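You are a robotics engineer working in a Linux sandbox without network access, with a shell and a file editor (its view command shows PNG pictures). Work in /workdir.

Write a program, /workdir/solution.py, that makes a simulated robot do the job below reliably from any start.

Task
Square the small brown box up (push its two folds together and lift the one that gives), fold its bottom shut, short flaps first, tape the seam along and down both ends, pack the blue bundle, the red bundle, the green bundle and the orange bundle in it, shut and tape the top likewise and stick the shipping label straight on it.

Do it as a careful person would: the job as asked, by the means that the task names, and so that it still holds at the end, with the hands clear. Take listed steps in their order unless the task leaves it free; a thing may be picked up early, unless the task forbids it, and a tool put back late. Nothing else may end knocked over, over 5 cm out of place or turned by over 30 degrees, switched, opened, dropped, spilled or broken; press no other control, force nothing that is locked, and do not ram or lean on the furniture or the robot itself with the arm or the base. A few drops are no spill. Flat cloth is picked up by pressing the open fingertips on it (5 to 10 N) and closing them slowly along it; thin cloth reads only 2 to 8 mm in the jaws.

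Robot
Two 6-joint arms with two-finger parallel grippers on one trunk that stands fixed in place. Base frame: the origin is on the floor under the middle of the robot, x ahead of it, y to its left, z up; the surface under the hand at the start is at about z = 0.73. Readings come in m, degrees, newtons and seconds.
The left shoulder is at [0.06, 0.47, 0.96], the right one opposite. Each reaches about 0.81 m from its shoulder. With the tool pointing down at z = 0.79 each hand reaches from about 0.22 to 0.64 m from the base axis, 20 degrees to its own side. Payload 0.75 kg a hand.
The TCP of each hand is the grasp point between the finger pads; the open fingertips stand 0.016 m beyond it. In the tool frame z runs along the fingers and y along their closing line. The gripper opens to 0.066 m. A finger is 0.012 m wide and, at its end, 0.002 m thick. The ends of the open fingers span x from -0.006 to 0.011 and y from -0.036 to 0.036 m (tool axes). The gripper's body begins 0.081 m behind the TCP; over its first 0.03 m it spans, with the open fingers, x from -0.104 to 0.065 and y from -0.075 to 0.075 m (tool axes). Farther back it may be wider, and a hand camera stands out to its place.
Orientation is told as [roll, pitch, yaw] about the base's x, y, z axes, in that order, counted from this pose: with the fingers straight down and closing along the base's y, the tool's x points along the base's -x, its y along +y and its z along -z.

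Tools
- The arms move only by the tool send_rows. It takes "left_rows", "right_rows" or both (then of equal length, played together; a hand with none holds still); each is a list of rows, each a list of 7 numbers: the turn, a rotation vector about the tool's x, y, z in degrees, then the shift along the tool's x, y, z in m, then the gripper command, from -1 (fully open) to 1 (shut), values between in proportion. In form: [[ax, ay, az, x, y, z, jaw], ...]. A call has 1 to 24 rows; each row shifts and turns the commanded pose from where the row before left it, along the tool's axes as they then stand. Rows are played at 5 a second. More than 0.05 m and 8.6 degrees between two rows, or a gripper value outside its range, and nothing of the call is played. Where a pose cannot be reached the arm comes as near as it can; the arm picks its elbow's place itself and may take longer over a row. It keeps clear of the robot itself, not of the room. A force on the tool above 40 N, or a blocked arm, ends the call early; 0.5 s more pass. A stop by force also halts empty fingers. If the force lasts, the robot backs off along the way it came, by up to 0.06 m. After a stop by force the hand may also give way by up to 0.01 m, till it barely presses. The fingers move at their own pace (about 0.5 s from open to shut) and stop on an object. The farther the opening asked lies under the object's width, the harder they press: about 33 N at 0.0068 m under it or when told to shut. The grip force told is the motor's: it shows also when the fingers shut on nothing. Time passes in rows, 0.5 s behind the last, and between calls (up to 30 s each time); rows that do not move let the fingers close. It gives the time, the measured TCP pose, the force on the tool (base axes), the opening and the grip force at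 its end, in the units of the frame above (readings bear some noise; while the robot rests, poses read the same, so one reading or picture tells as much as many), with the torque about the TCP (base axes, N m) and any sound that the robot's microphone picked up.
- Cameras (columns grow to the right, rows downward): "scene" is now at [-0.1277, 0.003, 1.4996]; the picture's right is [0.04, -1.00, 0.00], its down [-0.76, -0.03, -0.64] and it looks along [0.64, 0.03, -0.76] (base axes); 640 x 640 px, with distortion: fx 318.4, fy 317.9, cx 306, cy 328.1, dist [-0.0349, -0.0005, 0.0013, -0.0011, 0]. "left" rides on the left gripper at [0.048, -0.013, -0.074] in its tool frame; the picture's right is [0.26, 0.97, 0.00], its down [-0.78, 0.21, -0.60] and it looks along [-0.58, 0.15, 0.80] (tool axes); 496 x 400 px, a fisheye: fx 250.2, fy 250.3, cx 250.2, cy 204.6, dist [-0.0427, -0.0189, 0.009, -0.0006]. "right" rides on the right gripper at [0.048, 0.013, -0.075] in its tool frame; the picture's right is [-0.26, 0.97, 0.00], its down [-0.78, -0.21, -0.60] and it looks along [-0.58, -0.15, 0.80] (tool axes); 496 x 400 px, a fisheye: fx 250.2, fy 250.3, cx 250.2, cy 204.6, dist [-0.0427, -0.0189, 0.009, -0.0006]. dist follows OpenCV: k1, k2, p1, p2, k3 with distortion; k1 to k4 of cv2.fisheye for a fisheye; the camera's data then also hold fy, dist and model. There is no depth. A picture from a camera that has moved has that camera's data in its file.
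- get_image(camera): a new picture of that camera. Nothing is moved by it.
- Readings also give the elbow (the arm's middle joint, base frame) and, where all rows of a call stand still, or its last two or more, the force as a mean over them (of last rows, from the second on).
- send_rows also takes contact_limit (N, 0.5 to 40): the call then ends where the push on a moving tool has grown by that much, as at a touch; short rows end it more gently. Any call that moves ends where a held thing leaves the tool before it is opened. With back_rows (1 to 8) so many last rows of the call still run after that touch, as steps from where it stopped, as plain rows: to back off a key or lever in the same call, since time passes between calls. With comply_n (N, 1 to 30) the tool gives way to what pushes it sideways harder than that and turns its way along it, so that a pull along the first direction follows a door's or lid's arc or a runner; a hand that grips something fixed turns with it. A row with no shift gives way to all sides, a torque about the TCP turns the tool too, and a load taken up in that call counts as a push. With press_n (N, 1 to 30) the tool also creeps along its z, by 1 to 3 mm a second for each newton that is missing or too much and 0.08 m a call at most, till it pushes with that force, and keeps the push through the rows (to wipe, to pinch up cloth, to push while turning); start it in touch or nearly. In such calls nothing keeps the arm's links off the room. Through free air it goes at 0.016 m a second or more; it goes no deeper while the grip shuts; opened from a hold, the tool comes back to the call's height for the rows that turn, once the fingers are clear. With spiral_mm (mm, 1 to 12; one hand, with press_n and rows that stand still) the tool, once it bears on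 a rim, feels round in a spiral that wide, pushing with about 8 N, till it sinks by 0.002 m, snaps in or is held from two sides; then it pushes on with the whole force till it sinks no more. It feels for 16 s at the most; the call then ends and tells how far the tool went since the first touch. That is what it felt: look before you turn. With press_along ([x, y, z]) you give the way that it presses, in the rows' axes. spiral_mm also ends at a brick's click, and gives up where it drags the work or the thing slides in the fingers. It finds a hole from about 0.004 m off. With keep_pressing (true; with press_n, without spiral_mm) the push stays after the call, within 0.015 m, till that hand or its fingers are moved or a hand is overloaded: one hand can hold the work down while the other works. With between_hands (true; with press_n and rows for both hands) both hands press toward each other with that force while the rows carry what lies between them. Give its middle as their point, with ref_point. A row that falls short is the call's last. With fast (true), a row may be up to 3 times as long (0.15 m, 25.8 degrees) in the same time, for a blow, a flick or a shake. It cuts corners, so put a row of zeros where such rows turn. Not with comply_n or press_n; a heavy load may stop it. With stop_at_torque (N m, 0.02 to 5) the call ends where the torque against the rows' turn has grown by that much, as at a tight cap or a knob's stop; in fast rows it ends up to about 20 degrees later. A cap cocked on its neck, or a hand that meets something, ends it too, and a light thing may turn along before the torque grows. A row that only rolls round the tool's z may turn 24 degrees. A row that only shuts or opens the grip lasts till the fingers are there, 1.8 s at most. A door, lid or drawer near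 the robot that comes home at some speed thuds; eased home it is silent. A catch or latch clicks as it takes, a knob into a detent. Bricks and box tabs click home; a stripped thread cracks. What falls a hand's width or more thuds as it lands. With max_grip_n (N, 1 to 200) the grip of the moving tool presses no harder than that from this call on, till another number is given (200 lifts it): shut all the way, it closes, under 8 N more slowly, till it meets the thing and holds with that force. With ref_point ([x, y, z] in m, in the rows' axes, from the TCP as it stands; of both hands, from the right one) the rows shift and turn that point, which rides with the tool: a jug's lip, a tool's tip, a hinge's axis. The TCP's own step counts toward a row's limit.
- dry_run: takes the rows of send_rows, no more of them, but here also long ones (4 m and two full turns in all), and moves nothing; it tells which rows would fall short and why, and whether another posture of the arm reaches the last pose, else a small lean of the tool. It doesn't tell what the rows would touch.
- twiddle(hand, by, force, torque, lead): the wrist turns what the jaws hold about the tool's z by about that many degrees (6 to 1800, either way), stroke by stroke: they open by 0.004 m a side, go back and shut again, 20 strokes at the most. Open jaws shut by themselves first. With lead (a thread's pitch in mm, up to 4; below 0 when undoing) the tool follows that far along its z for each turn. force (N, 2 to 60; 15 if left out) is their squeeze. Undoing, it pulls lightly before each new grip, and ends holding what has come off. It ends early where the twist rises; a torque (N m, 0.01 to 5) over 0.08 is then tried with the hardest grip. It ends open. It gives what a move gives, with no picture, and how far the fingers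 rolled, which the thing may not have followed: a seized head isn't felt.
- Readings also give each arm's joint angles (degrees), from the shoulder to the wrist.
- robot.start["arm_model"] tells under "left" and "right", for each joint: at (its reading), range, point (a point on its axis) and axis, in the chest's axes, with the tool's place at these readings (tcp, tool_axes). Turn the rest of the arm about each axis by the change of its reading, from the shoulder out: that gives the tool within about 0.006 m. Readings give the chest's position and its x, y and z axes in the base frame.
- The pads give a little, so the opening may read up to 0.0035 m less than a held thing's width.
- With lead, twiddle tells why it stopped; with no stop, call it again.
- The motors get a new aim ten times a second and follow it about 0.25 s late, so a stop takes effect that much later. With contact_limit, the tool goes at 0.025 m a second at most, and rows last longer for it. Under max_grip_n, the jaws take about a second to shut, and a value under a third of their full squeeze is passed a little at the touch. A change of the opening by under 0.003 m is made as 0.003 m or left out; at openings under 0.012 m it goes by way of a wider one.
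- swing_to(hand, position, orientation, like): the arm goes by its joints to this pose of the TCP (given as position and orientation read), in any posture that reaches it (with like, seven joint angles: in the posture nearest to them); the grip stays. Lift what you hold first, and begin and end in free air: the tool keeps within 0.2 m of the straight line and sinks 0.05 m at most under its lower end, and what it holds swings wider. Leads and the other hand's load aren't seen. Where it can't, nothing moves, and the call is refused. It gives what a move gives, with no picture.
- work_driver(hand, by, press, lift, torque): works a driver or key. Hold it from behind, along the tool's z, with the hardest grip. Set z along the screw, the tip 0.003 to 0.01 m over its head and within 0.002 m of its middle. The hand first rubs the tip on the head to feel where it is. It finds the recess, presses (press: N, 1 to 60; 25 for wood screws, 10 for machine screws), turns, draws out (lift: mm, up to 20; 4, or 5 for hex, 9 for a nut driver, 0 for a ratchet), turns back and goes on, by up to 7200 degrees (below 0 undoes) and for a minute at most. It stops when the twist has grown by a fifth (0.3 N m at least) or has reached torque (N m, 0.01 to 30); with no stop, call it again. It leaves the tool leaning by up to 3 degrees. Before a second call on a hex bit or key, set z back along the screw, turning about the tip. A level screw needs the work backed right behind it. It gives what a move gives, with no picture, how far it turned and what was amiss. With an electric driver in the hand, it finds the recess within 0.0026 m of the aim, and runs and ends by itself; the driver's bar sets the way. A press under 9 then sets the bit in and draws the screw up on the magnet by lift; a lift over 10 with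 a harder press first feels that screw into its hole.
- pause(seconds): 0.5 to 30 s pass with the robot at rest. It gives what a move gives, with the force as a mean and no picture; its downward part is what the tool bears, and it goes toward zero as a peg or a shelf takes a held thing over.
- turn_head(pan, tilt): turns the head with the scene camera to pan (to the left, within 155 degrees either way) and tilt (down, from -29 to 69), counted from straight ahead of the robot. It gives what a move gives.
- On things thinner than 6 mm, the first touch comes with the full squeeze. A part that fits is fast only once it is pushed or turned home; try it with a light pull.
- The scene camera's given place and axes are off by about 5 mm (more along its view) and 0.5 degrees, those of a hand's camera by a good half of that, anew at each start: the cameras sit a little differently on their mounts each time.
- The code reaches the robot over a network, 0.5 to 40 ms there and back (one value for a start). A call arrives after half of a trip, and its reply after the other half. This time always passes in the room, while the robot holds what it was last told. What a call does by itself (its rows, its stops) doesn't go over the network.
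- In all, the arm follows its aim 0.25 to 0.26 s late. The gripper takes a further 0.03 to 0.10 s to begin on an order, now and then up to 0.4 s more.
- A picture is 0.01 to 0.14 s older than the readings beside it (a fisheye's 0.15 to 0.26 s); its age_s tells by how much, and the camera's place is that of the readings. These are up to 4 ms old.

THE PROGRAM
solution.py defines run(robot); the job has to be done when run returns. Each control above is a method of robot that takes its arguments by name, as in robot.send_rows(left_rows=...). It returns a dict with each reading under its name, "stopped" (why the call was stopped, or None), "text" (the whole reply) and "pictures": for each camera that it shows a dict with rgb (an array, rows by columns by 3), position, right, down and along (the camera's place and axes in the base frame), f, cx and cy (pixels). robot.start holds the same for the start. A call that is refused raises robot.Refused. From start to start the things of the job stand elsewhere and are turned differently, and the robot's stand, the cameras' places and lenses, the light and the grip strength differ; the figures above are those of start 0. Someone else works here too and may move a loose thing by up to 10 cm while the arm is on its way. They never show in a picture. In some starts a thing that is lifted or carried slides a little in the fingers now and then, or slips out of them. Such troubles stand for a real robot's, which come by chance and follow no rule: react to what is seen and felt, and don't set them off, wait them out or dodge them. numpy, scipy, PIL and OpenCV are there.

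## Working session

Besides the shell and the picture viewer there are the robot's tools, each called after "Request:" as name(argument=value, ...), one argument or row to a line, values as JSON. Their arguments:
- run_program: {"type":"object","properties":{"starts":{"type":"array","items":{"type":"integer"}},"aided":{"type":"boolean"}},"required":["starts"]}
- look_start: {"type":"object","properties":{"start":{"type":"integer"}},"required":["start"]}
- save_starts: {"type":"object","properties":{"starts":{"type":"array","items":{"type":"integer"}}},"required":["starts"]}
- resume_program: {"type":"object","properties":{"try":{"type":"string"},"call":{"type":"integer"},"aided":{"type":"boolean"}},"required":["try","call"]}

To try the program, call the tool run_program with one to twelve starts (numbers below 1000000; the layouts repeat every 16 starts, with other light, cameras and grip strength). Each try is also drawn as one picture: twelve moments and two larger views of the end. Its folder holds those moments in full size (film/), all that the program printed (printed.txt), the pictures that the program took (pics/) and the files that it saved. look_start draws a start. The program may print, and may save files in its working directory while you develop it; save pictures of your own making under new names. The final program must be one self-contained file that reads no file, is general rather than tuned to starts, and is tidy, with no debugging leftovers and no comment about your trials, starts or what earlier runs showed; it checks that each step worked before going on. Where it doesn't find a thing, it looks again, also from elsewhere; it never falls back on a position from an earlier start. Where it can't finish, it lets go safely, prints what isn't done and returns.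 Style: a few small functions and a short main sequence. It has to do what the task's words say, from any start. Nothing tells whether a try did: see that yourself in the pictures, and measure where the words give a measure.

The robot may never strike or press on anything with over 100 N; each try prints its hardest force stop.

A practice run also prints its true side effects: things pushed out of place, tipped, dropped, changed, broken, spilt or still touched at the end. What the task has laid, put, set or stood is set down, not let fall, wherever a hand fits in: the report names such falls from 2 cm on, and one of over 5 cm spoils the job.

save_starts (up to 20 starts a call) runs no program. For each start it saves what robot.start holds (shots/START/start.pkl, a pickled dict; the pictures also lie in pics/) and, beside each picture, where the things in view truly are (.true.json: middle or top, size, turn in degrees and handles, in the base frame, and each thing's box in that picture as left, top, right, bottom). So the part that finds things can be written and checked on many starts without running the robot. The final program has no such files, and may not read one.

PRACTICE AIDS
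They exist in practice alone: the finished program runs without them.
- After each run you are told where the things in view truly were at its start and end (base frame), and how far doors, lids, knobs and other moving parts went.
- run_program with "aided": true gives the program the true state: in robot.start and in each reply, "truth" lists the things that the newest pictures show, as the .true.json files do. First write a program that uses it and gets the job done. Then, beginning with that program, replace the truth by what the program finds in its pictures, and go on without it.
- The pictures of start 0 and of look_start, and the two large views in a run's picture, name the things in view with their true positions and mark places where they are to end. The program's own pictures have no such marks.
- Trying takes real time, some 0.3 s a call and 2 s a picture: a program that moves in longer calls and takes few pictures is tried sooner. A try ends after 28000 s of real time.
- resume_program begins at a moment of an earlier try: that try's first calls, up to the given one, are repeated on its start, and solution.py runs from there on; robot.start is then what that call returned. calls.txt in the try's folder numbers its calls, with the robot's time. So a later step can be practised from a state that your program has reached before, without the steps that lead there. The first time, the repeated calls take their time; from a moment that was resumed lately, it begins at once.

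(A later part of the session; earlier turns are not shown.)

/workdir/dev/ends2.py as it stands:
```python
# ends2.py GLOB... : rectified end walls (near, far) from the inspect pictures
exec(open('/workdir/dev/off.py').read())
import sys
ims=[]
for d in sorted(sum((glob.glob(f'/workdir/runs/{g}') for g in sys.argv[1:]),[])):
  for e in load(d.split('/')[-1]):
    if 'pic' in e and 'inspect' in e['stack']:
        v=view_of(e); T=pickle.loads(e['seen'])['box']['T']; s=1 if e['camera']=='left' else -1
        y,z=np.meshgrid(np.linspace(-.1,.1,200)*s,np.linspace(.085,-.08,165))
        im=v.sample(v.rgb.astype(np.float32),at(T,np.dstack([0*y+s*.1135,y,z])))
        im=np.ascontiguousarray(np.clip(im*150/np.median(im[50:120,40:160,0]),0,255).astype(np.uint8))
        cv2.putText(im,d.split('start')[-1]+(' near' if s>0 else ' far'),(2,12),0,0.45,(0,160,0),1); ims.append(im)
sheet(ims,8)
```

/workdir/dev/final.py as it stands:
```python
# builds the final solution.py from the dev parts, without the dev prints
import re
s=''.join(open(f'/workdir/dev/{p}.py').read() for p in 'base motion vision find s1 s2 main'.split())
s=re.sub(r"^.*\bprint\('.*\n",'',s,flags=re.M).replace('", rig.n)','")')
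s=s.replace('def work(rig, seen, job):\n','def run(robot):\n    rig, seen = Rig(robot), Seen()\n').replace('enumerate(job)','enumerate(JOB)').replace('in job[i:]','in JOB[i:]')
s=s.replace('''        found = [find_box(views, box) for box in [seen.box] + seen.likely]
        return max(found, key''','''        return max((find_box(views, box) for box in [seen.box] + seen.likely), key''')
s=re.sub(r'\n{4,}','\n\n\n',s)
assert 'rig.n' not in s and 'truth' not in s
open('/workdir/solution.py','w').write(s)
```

Request:
resume_program(
  try="092_start109",
  call=940,
)

```text
start 109: the program ran to its end; ended at 1210 s after 22 calls; force stops 0; side effects: none; picture: runs/099_start109/film.png
truly, at the start (base frame, m): small brown box middle [0.421, 0.039, 0.732], turned -93.0 degrees; blue bundle middle [0.3, 0.257, 0.78], turned 78.0 degrees; small brown box inside top [0.367, 0.042, 0.816], turned -93.0 degrees; red bundle middle [0.426, 0.379, 0.78], turned 131.0 degrees; green bundle middle [0.549, 0.225, 0.78], turned -98.0 degrees; orange bundle middle [0.698, 0.304, 0.78], turned -91.0 degrees; shipping label middle [0.49, -0.317, 0.805], turned -101.0 degrees; small brown box front bottom flap middle [0.319, 0.045, 0.732], turned to 0.0 degrees (shut 90.0, open 0.0); small brown box left bottom flap middle [0.325, 0.072, 0.739], turned to 0.0 degrees (shut 90.0, open 0.0); small brown box back bottom flap middle [0.309, -0.12, 0.741], turned to 0.0 degrees (shut 90.0, open 0.0); small brown box back wall middle [0.412, -0.126, 0.741], turned to 178.0 degrees (shut 90.0, open 0.0); small brown box left wall middle [0.423, 0.067, 0.739], turned to 2.0 degrees (shut 90.0, open 0.0); small brown box left top flap middle [0.522, 0.061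, 0.739], turned to 0.0 degrees (shut 90.0, open 0.0); small brown box front top flap middle [0.524, 0.033, 0.732], turned to 0.0 degrees (shut 90.0, open 0.0); small brown box back top flap middle [0.514, -0.132, 0.741], turned to 0.0 degrees (shut 90.0, open 0.0); leaflet middle [0.716, -0.097, 0.863], turned -88.0 degrees
truly, at the end (base frame, m): small brown box middle [0.425, 0.001, 0.792], turned -34.0 degrees; shipping label middle [0.354, -0.107, 0.855], turned 57.0 degrees; red tape gun middle [0.498, -0.526, 0.759], turned 4.0 degrees; label feeder middle [0.516, -0.322, 0.767], turned -101.0 degrees; small brown box back top flap middle [0.359, -0.107, 0.853], turned to 90.2 degrees (shut 90.0, open 0.0); small brown box back wall middle [0.335, -0.142, 0.792], turned to 92.1 degrees (shut 90.0, open 0.0); small brown box right top flap middle [0.437, -0.111, 0.849], turned to 89.9 degrees (shut 90.0, open 0.0); small brown box right wall middle [0.472, -0.133, 0.792], turned to 87.9 degrees (shut 90.0, open 0.0)
truly, parts that move: small brown box front bottom flap turns from 90 (shut) to 0 (open) degrees: 0 at the start, 0 to 90.3 on the way, 90 at the end; small brown box left bottom flap turns from 90 (shut) to 0 (open) degrees: 0 at the start, -2.3 to 143.3 on the way, 89.7 at the end; small brown box back bottom flap turns from 90 (shut) to 0 (open) degrees: 0 at the start, 0 to 90.3 on the way, 90 at the end; small brown box back wall turns from 90 (shut) to 0 (open) degrees: 178 at the start, 45 to 178 on the way, 92.1 at the end; small brown box left wall turns from 90 (shut) to 0 (open) degrees: 2 at the start, 2 to 135 on the way, 87.9 at the end; small brown box left top flap turns from 90 (shut) to 0 (open) degrees: 0 at the start, -0.9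 to 99.8 on the way, 89.9 at the end; small brown box front top flap turns from 90 (shut) to 0 (open) degrees: 0 at the start, -0.4 to 90.3 on the way, 90.2 at the end; small brown box back top flap turns from 90 (shut) to 0 (open) degrees: 0 at the start, -2.1 to 90.3 on the way, 90.2 at the end
```

Request:
resume_program(
  try="092_start110",
  call=938,
)

```text
start 110: the program ran to its end; ended at 1192 s after 22 calls; force stops 0; side effects: none; picture: runs/100_start110/film.png
truly, at the start (base frame, m): small brown box middle [0.431, -0.037, 0.732], turned -88.0 degrees; blue bundle middle [0.309, 0.219, 0.78], turned 73.0 degrees; small brown box inside top [0.377, -0.039, 0.816], turned -88.0 degrees; red bundle middle [0.416, 0.21, 0.78], turned -91.0 degrees; green bundle middle [0.534, 0.187, 0.78], turned -72.0 degrees; orange bundle middle [0.612, 0.282, 0.78], turned -87.0 degrees; shipping label middle [0.521, -0.39, 0.805], turned -90.0 degrees; small brown box back bottom flap middle [0.334, -0.205, 0.741], turned to 0.0 degrees (shut 90.0, open 0.0); small brown box front bottom flap middle [0.329, -0.04, 0.732], turned to 0.0 degrees (shut 90.0, open 0.0); small brown box back wall middle [0.436, -0.202, 0.741], turned to 178.0 degrees (shut 90.0, open 0.0); small brown box left bottom flap middle [0.332, -0.013, 0.739], turned to 0.0 degrees (shut 90.0, open 0.0); small brown box left wall middle [0.43, -0.01, 0.739], turned to 2.0 degrees (shut 90.0, open 0.0); small brown box back top flap middle [0.539, -0.199, 0.741], turned to 0.0 degrees (shut 90.0, open 0.0); small brown box front top flap middle [0.534, -0.034, 0.732], turned to 0.0 degrees (shut 90.0, open 0.0); small brown box left top flap middle [0.529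, -0.007, 0.739], turned to 0.0 degrees (shut 90.0, open 0.0); label feeder middle [0.547, -0.39, 0.767], turned -90.0 degrees
truly, at the end (base frame, m): small brown box middle [0.423, 0.007, 0.792], turned -30.0 degrees; shipping label middle [0.368, -0.105, 0.855], turned 61.0 degrees; red tape gun middle [0.467, -0.552, 0.759], turned 3.0 degrees; label feeder middle [0.547, -0.39, 0.767], turned -90.0 degrees; small brown box back top flap middle [0.364, -0.105, 0.853], turned to 90.2 degrees (shut 90.0, open 0.0); small brown box back wall middle [0.343, -0.142, 0.792], turned to 91.8 degrees (shut 90.0, open 0.0); small brown box right top flap middle [0.443, -0.103, 0.849], turned to 89.9 degrees (shut 90.0, open 0.0)
truly, parts that move: small brown box back bottom flap turns from 90 (shut) to 0 (open) degrees: 0 at the start, 0 to 90.3 on the way, 90 at the end; small brown box front bottom flap turns from 90 (shut) to 0 (open) degrees: 0 at the start, 0 to 90.3 on the way, 90 at the end; small brown box back wall turns from 90 (shut) to 0 (open) degrees: 178 at the start, 45 to 178 on the way, 91.8 at the end; small brown box left bottom flap turns from 90 (shut) to 0 (open) degrees: 0 at the start, -0.9 to 143.3 on the way, 89.7 at the end; small brown box left wall turns from 90 (shut) to 0 (open) degrees: 2 at the start, 2 to 135 on the way, 88.2 at the end; small brown box back top flap turns from 90 (shut) to 0 (open) degrees: 0 at the start, -1.6 to 90.3 on the way, 90.2 at the end; small brown box front top flap turns from 90 (shut) to 0 (open) degrees: 0 at the start, 0 to 90.3 on the way, 90.2 at the end; small brown box left top flap turns from 90 (shut) to 0 (open) degrees: 0 at the start, -1.1 to 99.5 on the way, 89.9 at the end
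```

```bash
cd /workdir && ls -d runs/09[5-9]* runs/1* ; cmp solution.py keep/final_092.py; tail -8 solution.py; python3 dev/ends2.py '096_*' '097_*' '098_*' '099_*' '100_*'; cat runs/09[6-9]_*/printed.txt runs/100_*/printed.txt | head -30
```

```text
runs/095_start128
runs/095_start129
runs/095_start130
runs/095_start131
runs/096_start106
runs/097_start107
runs/098_start108
runs/099_start109
runs/100_start110
solution.py keep/final_092.py differ: byte 31853, line 705
            rig.enter(h, way); look(rig, h); park(rig, h)
        except Failed as x: print('inspect', x)
@guarded
def run(robot):
    rig, seen = Rig(robot), Seen()
    for h in HANDS: rig.swing(h, PARKED)
    seen.box = Box(resting(0.385, -0.07, 146, 0, LID), 90, SHUT, SHUT)
    locate(rig, seen); inspect(rig, seen)
```

View /tmp/m.png

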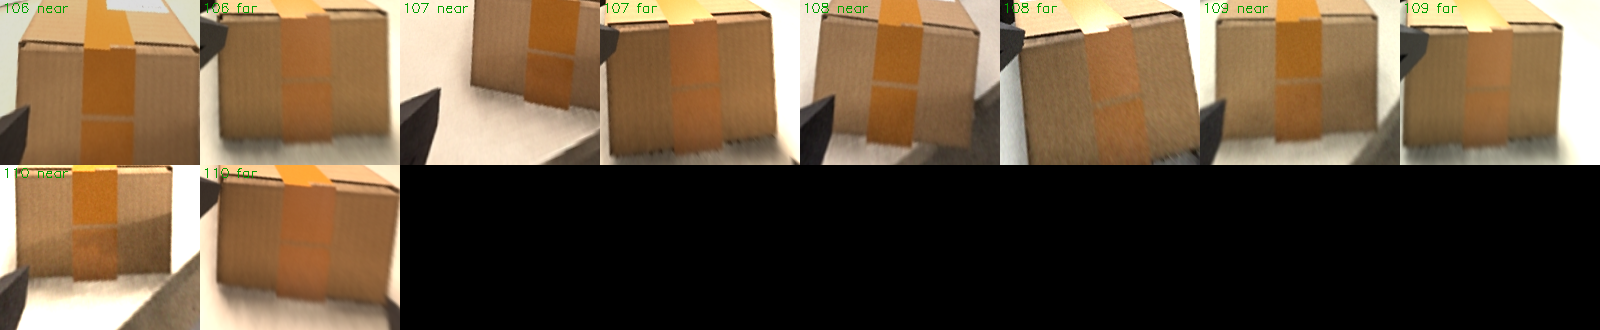

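Request:
resume_program(
  try="092_start111",
  call=910,
)

```text
start 111: the program ran to its end; ended at 1142 s after 22 calls; force stops 0; side effects: none; picture: runs/101_start111/film.png
truly, at the start (base frame, m): blue bundle middle [0.291, 0.351, 0.78], turned -101.0 degrees; small brown box inside top [0.391, 0.022, 0.816], turned -90.0 degrees; red bundle middle [0.411, 0.281, 0.78], turned -86.0 degrees; green bundle middle [0.484, 0.33, 0.78], turned -79.0 degrees; orange bundle middle [0.586, 0.354, 0.78], turned 112.0 degrees; shipping label middle [0.521, -0.34, 0.805], turned -90.0 degrees; small brown box back bottom flap middle [0.343, -0.142, 0.741], turned to 0.0 degrees (shut 90.0, open 0.0); small brown box front bottom flap middle [0.343, 0.022, 0.732], turned to 0.0 degrees (shut 90.0, open 0.0); small brown box left bottom flap middle [0.347, 0.05, 0.739], turned to 0.0 degrees (shut 90.0, open 0.0); small brown box back wall middle [0.446, -0.142, 0.741], turned to 178.0 degrees (shut 90.0, open 0.0); small brown box left wall middle [0.446, 0.05, 0.739], turned to 2.0 degrees (shut 90.0, open 0.0); small brown box back top flap middle [0.549, -0.142, 0.741], turned to 0.0 degrees (shut 90.0, open 0.0); small brown box left top flap middle [0.545, 0.05, 0.739], turned to 0.0 degrees (shut 90.0, open 0.0); small brown box front top flap middle [0.549, 0.022, 0.732], turned to 0.0 degrees (shut 90.0, open 0.0)
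truly, at the end (base frame, m): small brown box middle [0.436, 0.004, 0.792], turned -33.0 degrees; shipping label middle [0.371, -0.103, 0.855], turned 58.0 degrees; red tape gun middle [0.464, -0.5, 0.759], turned 3.0 degrees; label feeder middle [0.547, -0.34, 0.767], turned -90.0 degrees; small brown box back top flap middle [0.37, -0.104, 0.853], turned to 90.2 degrees (shut 90.0, open 0.0); small brown box back wall middle [0.347, -0.139, 0.792], turned to 90.8 degrees (shut 90.0, open 0.0); small brown box right top flap middle [0.45, -0.106, 0.849], turned to 89.9 degrees (shut 90.0, open 0.0); small brown box right wall middle [0.486, -0.128, 0.792], turned to 89.2 degrees (shut 90.0, open 0.0)
truly, parts that move: small brown box back bottom flap turns from 90 (shut) to 0 (open) degrees: 0 at the start, 0 to 90.3 on the way, 90 at the end; small brown box front bottom flap turns from 90 (shut) to 0 (open) degrees: 0 at the start, 0 to 90.3 on the way, 90 at the end; small brown box left bottom flap turns from 90 (shut) to 0 (open) degrees: 0 at the start, -0.1 to 144 on the way, 89.7 at the end; small brown box back wall turns from 90 (shut) to 0 (open) degrees: 178 at the start, 45 to 178 on the way, 90.8 at the end; small brown box left wall turns from 90 (shut) to 0 (open) degrees: 2 at the start, 2 to 135 on the way, 89.2 at the end; small brown box back top flap turns from 90 (shut) to 0 (open) degrees: 0 at the start, -1.5 to 90.3 on the way, 90.2 at the end; small brown box left top flap turns from 90 (shut) to 0 (open) degrees: 0 at the start, -0.6 to 97.7 on the way, 89.9 at the end; small brown box front top flap turns from 90 (shut) to 0 (open) degrees: 0 at the start, 0 to 90.3 on the way, 90.1 at the end
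```

Request:
resume_program(
  try="095_start128",
  call=958,
)

```text
start 128: the program ran to its end; ended at 1189 s after 22 calls; force stops 0; side effects: none; picture: runs/102_start128/film.png
truly, at the start (base frame, m): small brown box middle [0.374, -0.004, 0.732], turned -67.0 degrees; blue bundle middle [0.308, 0.216, 0.78], turned -81.0 degrees; small brown box inside top [0.324, -0.025, 0.816], turned -67.0 degrees; red bundle middle [0.46, 0.269, 0.78], turned 17.0 degrees; green bundle middle [0.622, 0.327, 0.78], turned 106.0 degrees; orange bundle middle [0.476, 0.171, 0.78], turned -3.0 degrees; shipping label middle [0.463, -0.37, 0.805], turned -90.0 degrees; small brown box back bottom flap middle [0.345, -0.196, 0.741], turned to 0.0 degrees (shut 90.0, open 0.0); small brown box back wall middle [0.439, -0.155, 0.741], turned to 178.0 degrees (shut 90.0, open 0.0); small brown box front bottom flap middle [0.28, -0.044, 0.732], turned to 0.0 degrees (shut 90.0, open 0.0); small brown box left bottom flap middle [0.273, -0.017, 0.739], turned to 0.0 degrees (shut 90.0, open 0.0); small brown box left wall middle [0.364, 0.022, 0.739], turned to 2.0 degrees (shut 90.0, open 0.0); small brown box back top flap middle [0.534, -0.115, 0.741], turned to 0.0 degrees (shut 90.0, open 0.0); small brown box front top flap middle [0.469, 0.037, 0.732], turned to 0.0 degrees (shut 90.0, open 0.0); small brown box left top flap middle [0.454, 0.06, 0.739], turned to 0.0 degrees (shut 90.0, open 0.0); label feeder middle [0.489, -0.37, 0.767], turned -90.0 degrees
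truly, at the end (base frame, m): small brown box middle [0.437, 0.005, 0.792], turned -32.0 degrees; shipping label middle [0.379, -0.101, 0.855], turned 59.0 degrees; label feeder middle [0.489, -0.37, 0.767], turned -90.0 degrees; red tape gun middle [0.472, -0.582, 0.759], turned 19.0 degrees; small brown box back top flap middle [0.375, -0.105, 0.853], turned to 90.2 degrees (shut 90.0, open 0.0); small brown box back wall middle [0.353, -0.141, 0.792], turned to 92.2 degrees (shut 90.0, open 0.0); small brown box right top flap middle [0.454, -0.106, 0.849], turned to 89.9 degrees (shut 90.0, open 0.0)
truly, parts that move: small brown box back bottom flap turns from 90 (shut) to 0 (open) degrees: 0 at the start, 0 to 90.3 on the way, 90 at the end; small brown box back wall turns from 90 (shut) to 0 (open) degrees: 178 at the start, 45 to 178 on the way, 92.2 at the end; small brown box front bottom flap turns from 90 (shut) to 0 (open) degrees: 0 at the start, 0 to 90.3 on the way, 90 at the end; small brown box left bottom flap turns from 90 (shut) to 0 (open) degrees: 0 at the start, -1 to 144 on the way, 89.7 at the end; small brown box left wall turns from 90 (shut) to 0 (open) degrees: 2 at the start, 2 to 135 on the way, 87.8 at the end; small brown box back top flap turns from 90 (shut) to 0 (open) degrees: 0 at the start, -0.8 to 90.3 on the way, 90.2 at the end; small brown box front top flap turns from 90 (shut) to 0 (open) degrees: 0 at the start, -0.1 to 90.3 on the way, 90.2 at the end; small brown box left top flap turns from 90 (shut) to 0 (open) degrees: 0 at the start, -1.3 to 100.1 on the way, 89.9 at the end
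```

Request:
resume_program(
  try="095_start129",
  call=972,
)

```text
start 129: the program ran to its end; ended at 1212 s after 22 calls; force stops 0; side effects: none; picture: runs/103_start129/film.png
truly, at the start (base frame, m): blue bundle middle [0.309, 0.308, 0.78], turned 121.0 degrees; small brown box inside top [0.391, 0.023, 0.816], turned -90.0 degrees; red bundle middle [0.416, 0.26, 0.78], turned -91.0 degrees; green bundle middle [0.501, 0.26, 0.78], turned -89.0 degrees; orange bundle middle [0.61, 0.306, 0.78], turned 31.0 degrees; shipping label middle [0.521, -0.34, 0.805], turned -90.0 degrees; small brown box back bottom flap middle [0.343, -0.142, 0.741], turned to 0.0 degrees (shut 90.0, open 0.0); small brown box front bottom flap middle [0.343, 0.023, 0.732], turned to 0.0 degrees (shut 90.0, open 0.0); small brown box left bottom flap middle [0.347, 0.05, 0.739], turned to 0.0 degrees (shut 90.0, open 0.0); small brown box back wall middle [0.446, -0.142, 0.741], turned to 178.0 degrees (shut 90.0, open 0.0); small brown box left wall middle [0.446, 0.05, 0.739], turned to 2.0 degrees (shut 90.0, open 0.0); small brown box back top flap middle [0.549, -0.142, 0.741], turned to 0.0 degrees (shut 90.0, open 0.0); small brown box left top flap middle [0.545, 0.05, 0.739], turned to 0.0 degrees (shut 90.0, open 0.0); small brown box front top flap middle [0.549, 0.023, 0.732], turned to 0.0 degrees (shut 90.0, open 0.0)
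truly, at the end (base frame, m): small brown box middle [0.427, 0.001, 0.792], turned -34.0 degrees; shipping label middle [0.364, -0.102, 0.855], turned 56.0 degrees; red tape gun middle [0.473, -0.496, 0.759], turned 4.0 degrees; label feeder middle [0.547, -0.34, 0.767], turned -90.0 degrees; small brown box back top flap middle [0.36, -0.107, 0.853], turned to 90.2 degrees (shut 90.0, open 0.0); small brown box back wall middle [0.337, -0.142, 0.792], turned to 91.5 degrees (shut 90.0, open 0.0); small brown box right top flap middle [0.44, -0.11, 0.849], turned to 89.9 degrees (shut 90.0, open 0.0); small brown box right wall middle [0.475, -0.133, 0.792], turned to 88.5 degrees (shut 90.0, open 0.0)
truly, parts that move: small brown box back bottom flap turns from 90 (shut) to 0 (open) degrees: 0 at the start, -0.3 to 90.3 on the way, 90 at the end; small brown box front bottom flap turns from 90 (shut) to 0 (open) degrees: 0 at the start, -0.5 to 90.3 on the way, 90 at the end; small brown box left bottom flap turns from 90 (shut) to 0 (open) degrees: 0 at the start, -0.8 to 145.2 on the way, 89.7 at the end; small brown box back wall turns from 90 (shut) to 0 (open) degrees: 178 at the start, 45 to 178 on the way, 91.5 at the end; small brown box left wall turns from 90 (shut) to 0 (open) degrees: 2 at the start, 2 to 135 on the way, 88.5 at the end; small brown box back top flap turns from 90 (shut) to 0 (open) degrees: 0 at the start, -1.4 to 90.3 on the way, 90.2 at the end; small brown box left top flap turns from 90 (shut) to 0 (open) degrees: 0 at the start, -0.7 to 99.8 on the way, 89.9 at the end; small brown box front top flap turns from 90 (shut) to 0 (open) degrees: 0 at the start, 0 to 90.3 on the way, 90.2 at the end
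```

Request:
resume_program(
  try="095_start130",
  call=951,
)

```text
start 130: the program ran to its end; ended at 1224 s after 22 calls; force stops 0; side effects: none; picture: runs/104_start130/film.png
truly, at the start (base frame, m): small brown box middle [0.446, 0.023, 0.732], turned -90.0 degrees; blue bundle middle [0.331, 0.26, 0.78], turned -88.0 degrees; small brown box inside top [0.391, 0.023, 0.816], turned -90.0 degrees; red bundle middle [0.433, 0.305, 0.78], turned 116.0 degrees; green bundle middle [0.531, 0.269, 0.78], turned -101.0 degrees; orange bundle middle [0.657, 0.312, 0.78], turned -161.0 degrees; shipping label middle [0.521, -0.34, 0.805], turned -90.0 degrees; small brown box front bottom flap middle [0.343, 0.023, 0.732], turned to 0.0 degrees (shut 90.0, open 0.0); small brown box left bottom flap middle [0.347, 0.05, 0.739], turned to 0.0 degrees (shut 90.0, open 0.0); small brown box back bottom flap middle [0.343, -0.142, 0.741], turned to 0.0 degrees (shut 90.0, open 0.0); small brown box left wall middle [0.446, 0.05, 0.739], turned to 2.0 degrees (shut 90.0, open 0.0); small brown box back wall middle [0.446, -0.142, 0.741], turned to 178.0 degrees (shut 90.0, open 0.0); small brown box left top flap middle [0.545, 0.05, 0.739], turned to 0.0 degrees (shut 90.0, open 0.0); small brown box front top flap middle [0.549, 0.023, 0.732], turned to 0.0 degrees (shut 90.0, open 0.0); small brown box back top flap middle [0.549, -0.142, 0.741], turned to 0.0 degrees (shut 90.0, open 0.0); leaflet middle [0.735, -0.06, 0.863], turned -90.0 degrees
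truly, at the end (base frame, m): small brown box middle [0.429, 0.005, 0.792], turned -35.0 degrees; shipping label middle [0.363, -0.099, 0.855], turned 55.0 degrees; red tape gun middle [0.47, -0.501, 0.759], turned 3.0 degrees; label feeder middle [0.547, -0.34, 0.767], turned -90.0 degrees; small brown box back top flap middle [0.361, -0.102, 0.853], turned to 90.2 degrees (shut 90.0, open 0.0); small brown box back wall middle [0.337, -0.137, 0.792], turned to 91.9 degrees (shut 90.0, open 0.0); small brown box right top flap middle [0.44, -0.107, 0.849], turned to 89.9 degrees (shut 90.0, open 0.0); small brown box right wall middle [0.475, -0.13, 0.792], turned to 88.1 degrees (shut 90.0, open 0.0)
truly, parts that move: small brown box front bottom flap turns from 90 (shut) to 0 (open) degrees: 0 at the start, 0 to 90.3 on the way, 90 at the end; small brown box left bottom flap turns from 90 (shut) to 0 (open) degrees: 0 at the start, -1.2 to 144.4 on the way, 89.7 at the end; small brown box back bottom flap turns from 90 (shut) to 0 (open) degrees: 0 at the start, 0 to 90.3 on the way, 90 at the end; small brown box left wall turns from 90 (shut) to 0 (open) degrees: 2 at the start, 2 to 135 on the way, 88.1 at the end; small brown box back wall turns from 90 (shut) to 0 (open) degrees: 178 at the start, 45 to 178 on the way, 91.9 at the end; small brown box left top flap turns from 90 (shut) to 0 (open) degrees: 0 at the start, -1.3 to 99.5 on the way, 89.9 at the end; small brown box front top flap turns from 90 (shut) to 0 (open) degrees: 0 at the start, 0 to 90.3 on the way, 90.2 at the end; small brown box back top flap turns from 90 (shut) to 0 (open) degrees: 0 at the start, -0.5 to 90.3 on the way, 90.2 at the end
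```

Request:
resume_program(
  try="095_start131",
  call=986,
)

```text
start 131: the program ran to its end; ended at 1248 s after 22 calls; force stops 0; side effects: none; picture: runs/105_start131/film.png
truly, at the start (base frame, m): blue bundle middle [0.28, 0.12, 0.78], turned 89.0 degrees; small brown box inside top [0.391, 0.073, 0.816], turned -90.0 degrees; red bundle middle [0.352, 0.299, 0.78], turned -39.0 degrees; green bundle middle [0.505, 0.282, 0.78], turned -95.0 degrees; orange bundle middle [0.636, 0.353, 0.78], turned -141.0 degrees; shipping label middle [0.391, -0.267, 0.805], turned -105.0 degrees; small brown box back bottom flap middle [0.343, -0.092, 0.741], turned to 0.0 degrees (shut 90.0, open 0.0); small brown box back wall middle [0.446, -0.092, 0.741], turned to 178.0 degrees (shut 90.0, open 0.0); small brown box front bottom flap middle [0.343, 0.073, 0.732], turned to 0.0 degrees (shut 90.0, open 0.0); small brown box left bottom flap middle [0.347, 0.1, 0.739], turned to 0.0 degrees (shut 90.0, open 0.0); small brown box left wall middle [0.446, 0.1, 0.739], turned to 2.0 degrees (shut 90.0, open 0.0); small brown box back top flap middle [0.549, -0.092, 0.741], turned to 0.0 degrees (shut 90.0, open 0.0); small brown box front top flap middle [0.549, 0.073, 0.732], turned to 0.0 degrees (shut 90.0, open 0.0); label feeder middle [0.416, -0.273, 0.767], turned -105.0 degrees; small brown box left top flap middle [0.545, 0.1, 0.739], turned to 0.0 degrees (shut 90.0, open 0.0); leaflet middle [0.711, 0.011, 0.863], turned -88.0 degrees
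truly, at the end (base frame, m): small brown box middle [0.433, 0.026, 0.792], turned -30.0 degrees; shipping label middle [0.378, -0.085, 0.855], turned 60.0 degrees; label feeder middle [0.416, -0.273, 0.767], turned -105.0 degrees; red tape gun middle [0.533, -0.439, 0.759], turned -4.0 degrees; small brown box back top flap middle [0.376, -0.087, 0.853], turned to 90.2 degrees (shut 90.0, open 0.0); small brown box back wall middle [0.355, -0.123, 0.792], turned to 92.1 degrees (shut 90.0, open 0.0); small brown box right top flap middle [0.454, -0.084, 0.849], turned to 89.9 degrees (shut 90.0, open 0.0)
truly, parts that move: small brown box back bottom flap turns from 90 (shut) to 0 (open) degrees: 0 at the start, 0 to 90.3 on the way, 90 at the end; small brown box back wall turns from 90 (shut) to 0 (open) degrees: 178 at the start, 45.6 to 178 on the way, 92.1 at the end; small brown box front bottom flap turns from 90 (shut) to 0 (open) degrees: 0 at the start, 0 to 90.3 on the way, 90 at the end; small brown box left bottom flap turns from 90 (shut) to 0 (open) degrees: 0 at the start, -1.4 to 144.8 on the way, 89.7 at the end; small brown box left wall turns from 90 (shut) to 0 (open) degrees: 2 at the start, 2 to 134.4 on the way, 87.9 at the end; small brown box back top flap turns from 90 (shut) to 0 (open) degrees: 0 at the start, 0 to 90.3 on the way, 90.2 at the end; small brown box front top flap turns from 90 (shut) to 0 (open) degrees: 0 at the start, 0 to 90.3 on the way, 90.2 at the end; small brown box left top flap turns from 90 (shut) to 0 (open) degrees: 0 at the start, -1.8 to 99.3 on the way, 89.9 at the end
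```

```bash
cd /workdir && python3 dev/final.py && cmp solution.py keep/final_092.py && echo "restored FINAL"; ls -d runs/10*; python3 dev/ends2.py '101_*' '102_*' '103_*' '104_*' '105_*'
```

```text
restored FINAL
runs/100_start110
runs/101_start111
runs/102_start128
runs/103_start129
runs/104_start130
runs/105_start131
```

View /tmp/m.png

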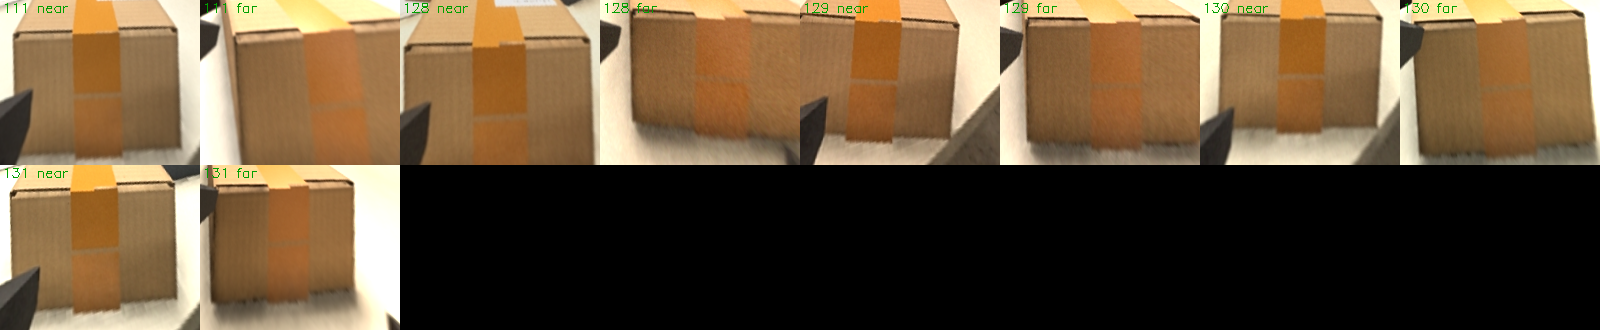

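```bash
cd /workdir && cmp solution.py keep/final_092.py && python3 -m py_compile solution.py && echo final-ok; grep -n -E "truth|open\(|pickle|imwrite|\.save\(" solution.py; head -12 solution.py; tail -32 solution.py; for d in runs/092_* runs/095_*; do echo "$d: $(cat $d/printed.txt | tr '\n' '|' | cut -c1-220)"; done
```

```text
final-ok
"""Squares a flat box up, shuts and tapes its bottom, packs four bundles in it, shuts and tapes its top and labels it.

Poses are 4 x 4 matrices (T), lengths are in metres and angles in degrees. A way is a list of poses for a hand.
The steps of the job and the main sequence are at the end of the file."""
from contextlib import suppress

import cv2
import numpy as np
from scipy.ndimage import convolve1d
from scipy.spatial.transform import Rotation as Rot

# --- Geometry ---------------------------------------------------------------------------------------------------------
    for again in range(5):
        try:
            if again:
                let_go(rig)
                locate(rig, seen)
            step(rig, seen, *details)
            return True
        except (Failed, rig.robot.Refused, ValueError) as trouble:
            print(f"Trouble in {step.__name__}: {trouble}")
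    return False


JOB = [("find the things", take_bearings),
       ("square the box up", square_up),
       ("fold its bottom shut", shut_bottom),
       ("tape its bottom", tape_seam),
       ("lay it down", lay_down),
       *((f"pack the {colour} bundle", pack, colour, slot) for colour, slot in zip(COLOURS, SLOTS)),
       ("fold its top shut", shut_top),
       ("tape its top", tape_seam),
       ("stick the label on", stick_label)]


def run(robot):
    rig, seen = Rig(robot), Seen()
    for i, (_, *step) in enumerate(JOB):
        if not attempt(rig, seen, *step):
            with suppress(Failed, rig.robot.Refused):
                let_go(rig)
            print("Not done:", "; ".join(name for name, *_ in JOB[i:]))
            return
    print("All done.")
runs/092_start100: All done.|
runs/092_start101: All done.|
runs/092_start102: All done.|
runs/092_start103: All done.|
runs/092_start104: All done.|
runs/092_start105: All done.|
runs/092_start106: Trouble in pack: stopped in row 1 (left hand): the held thing left the tool; the commanded pose is now the measured one|All done.|
runs/092_start107: All done.|
runs/092_start108: All done.|
runs/092_start109: All done.|
runs/092_start110: All done.|
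runs/092_start111: All done.|
runs/095_start128: All done.|
runs/095_start129: All done.|
runs/095_start130: All done.|
runs/095_start131: All done.|
```

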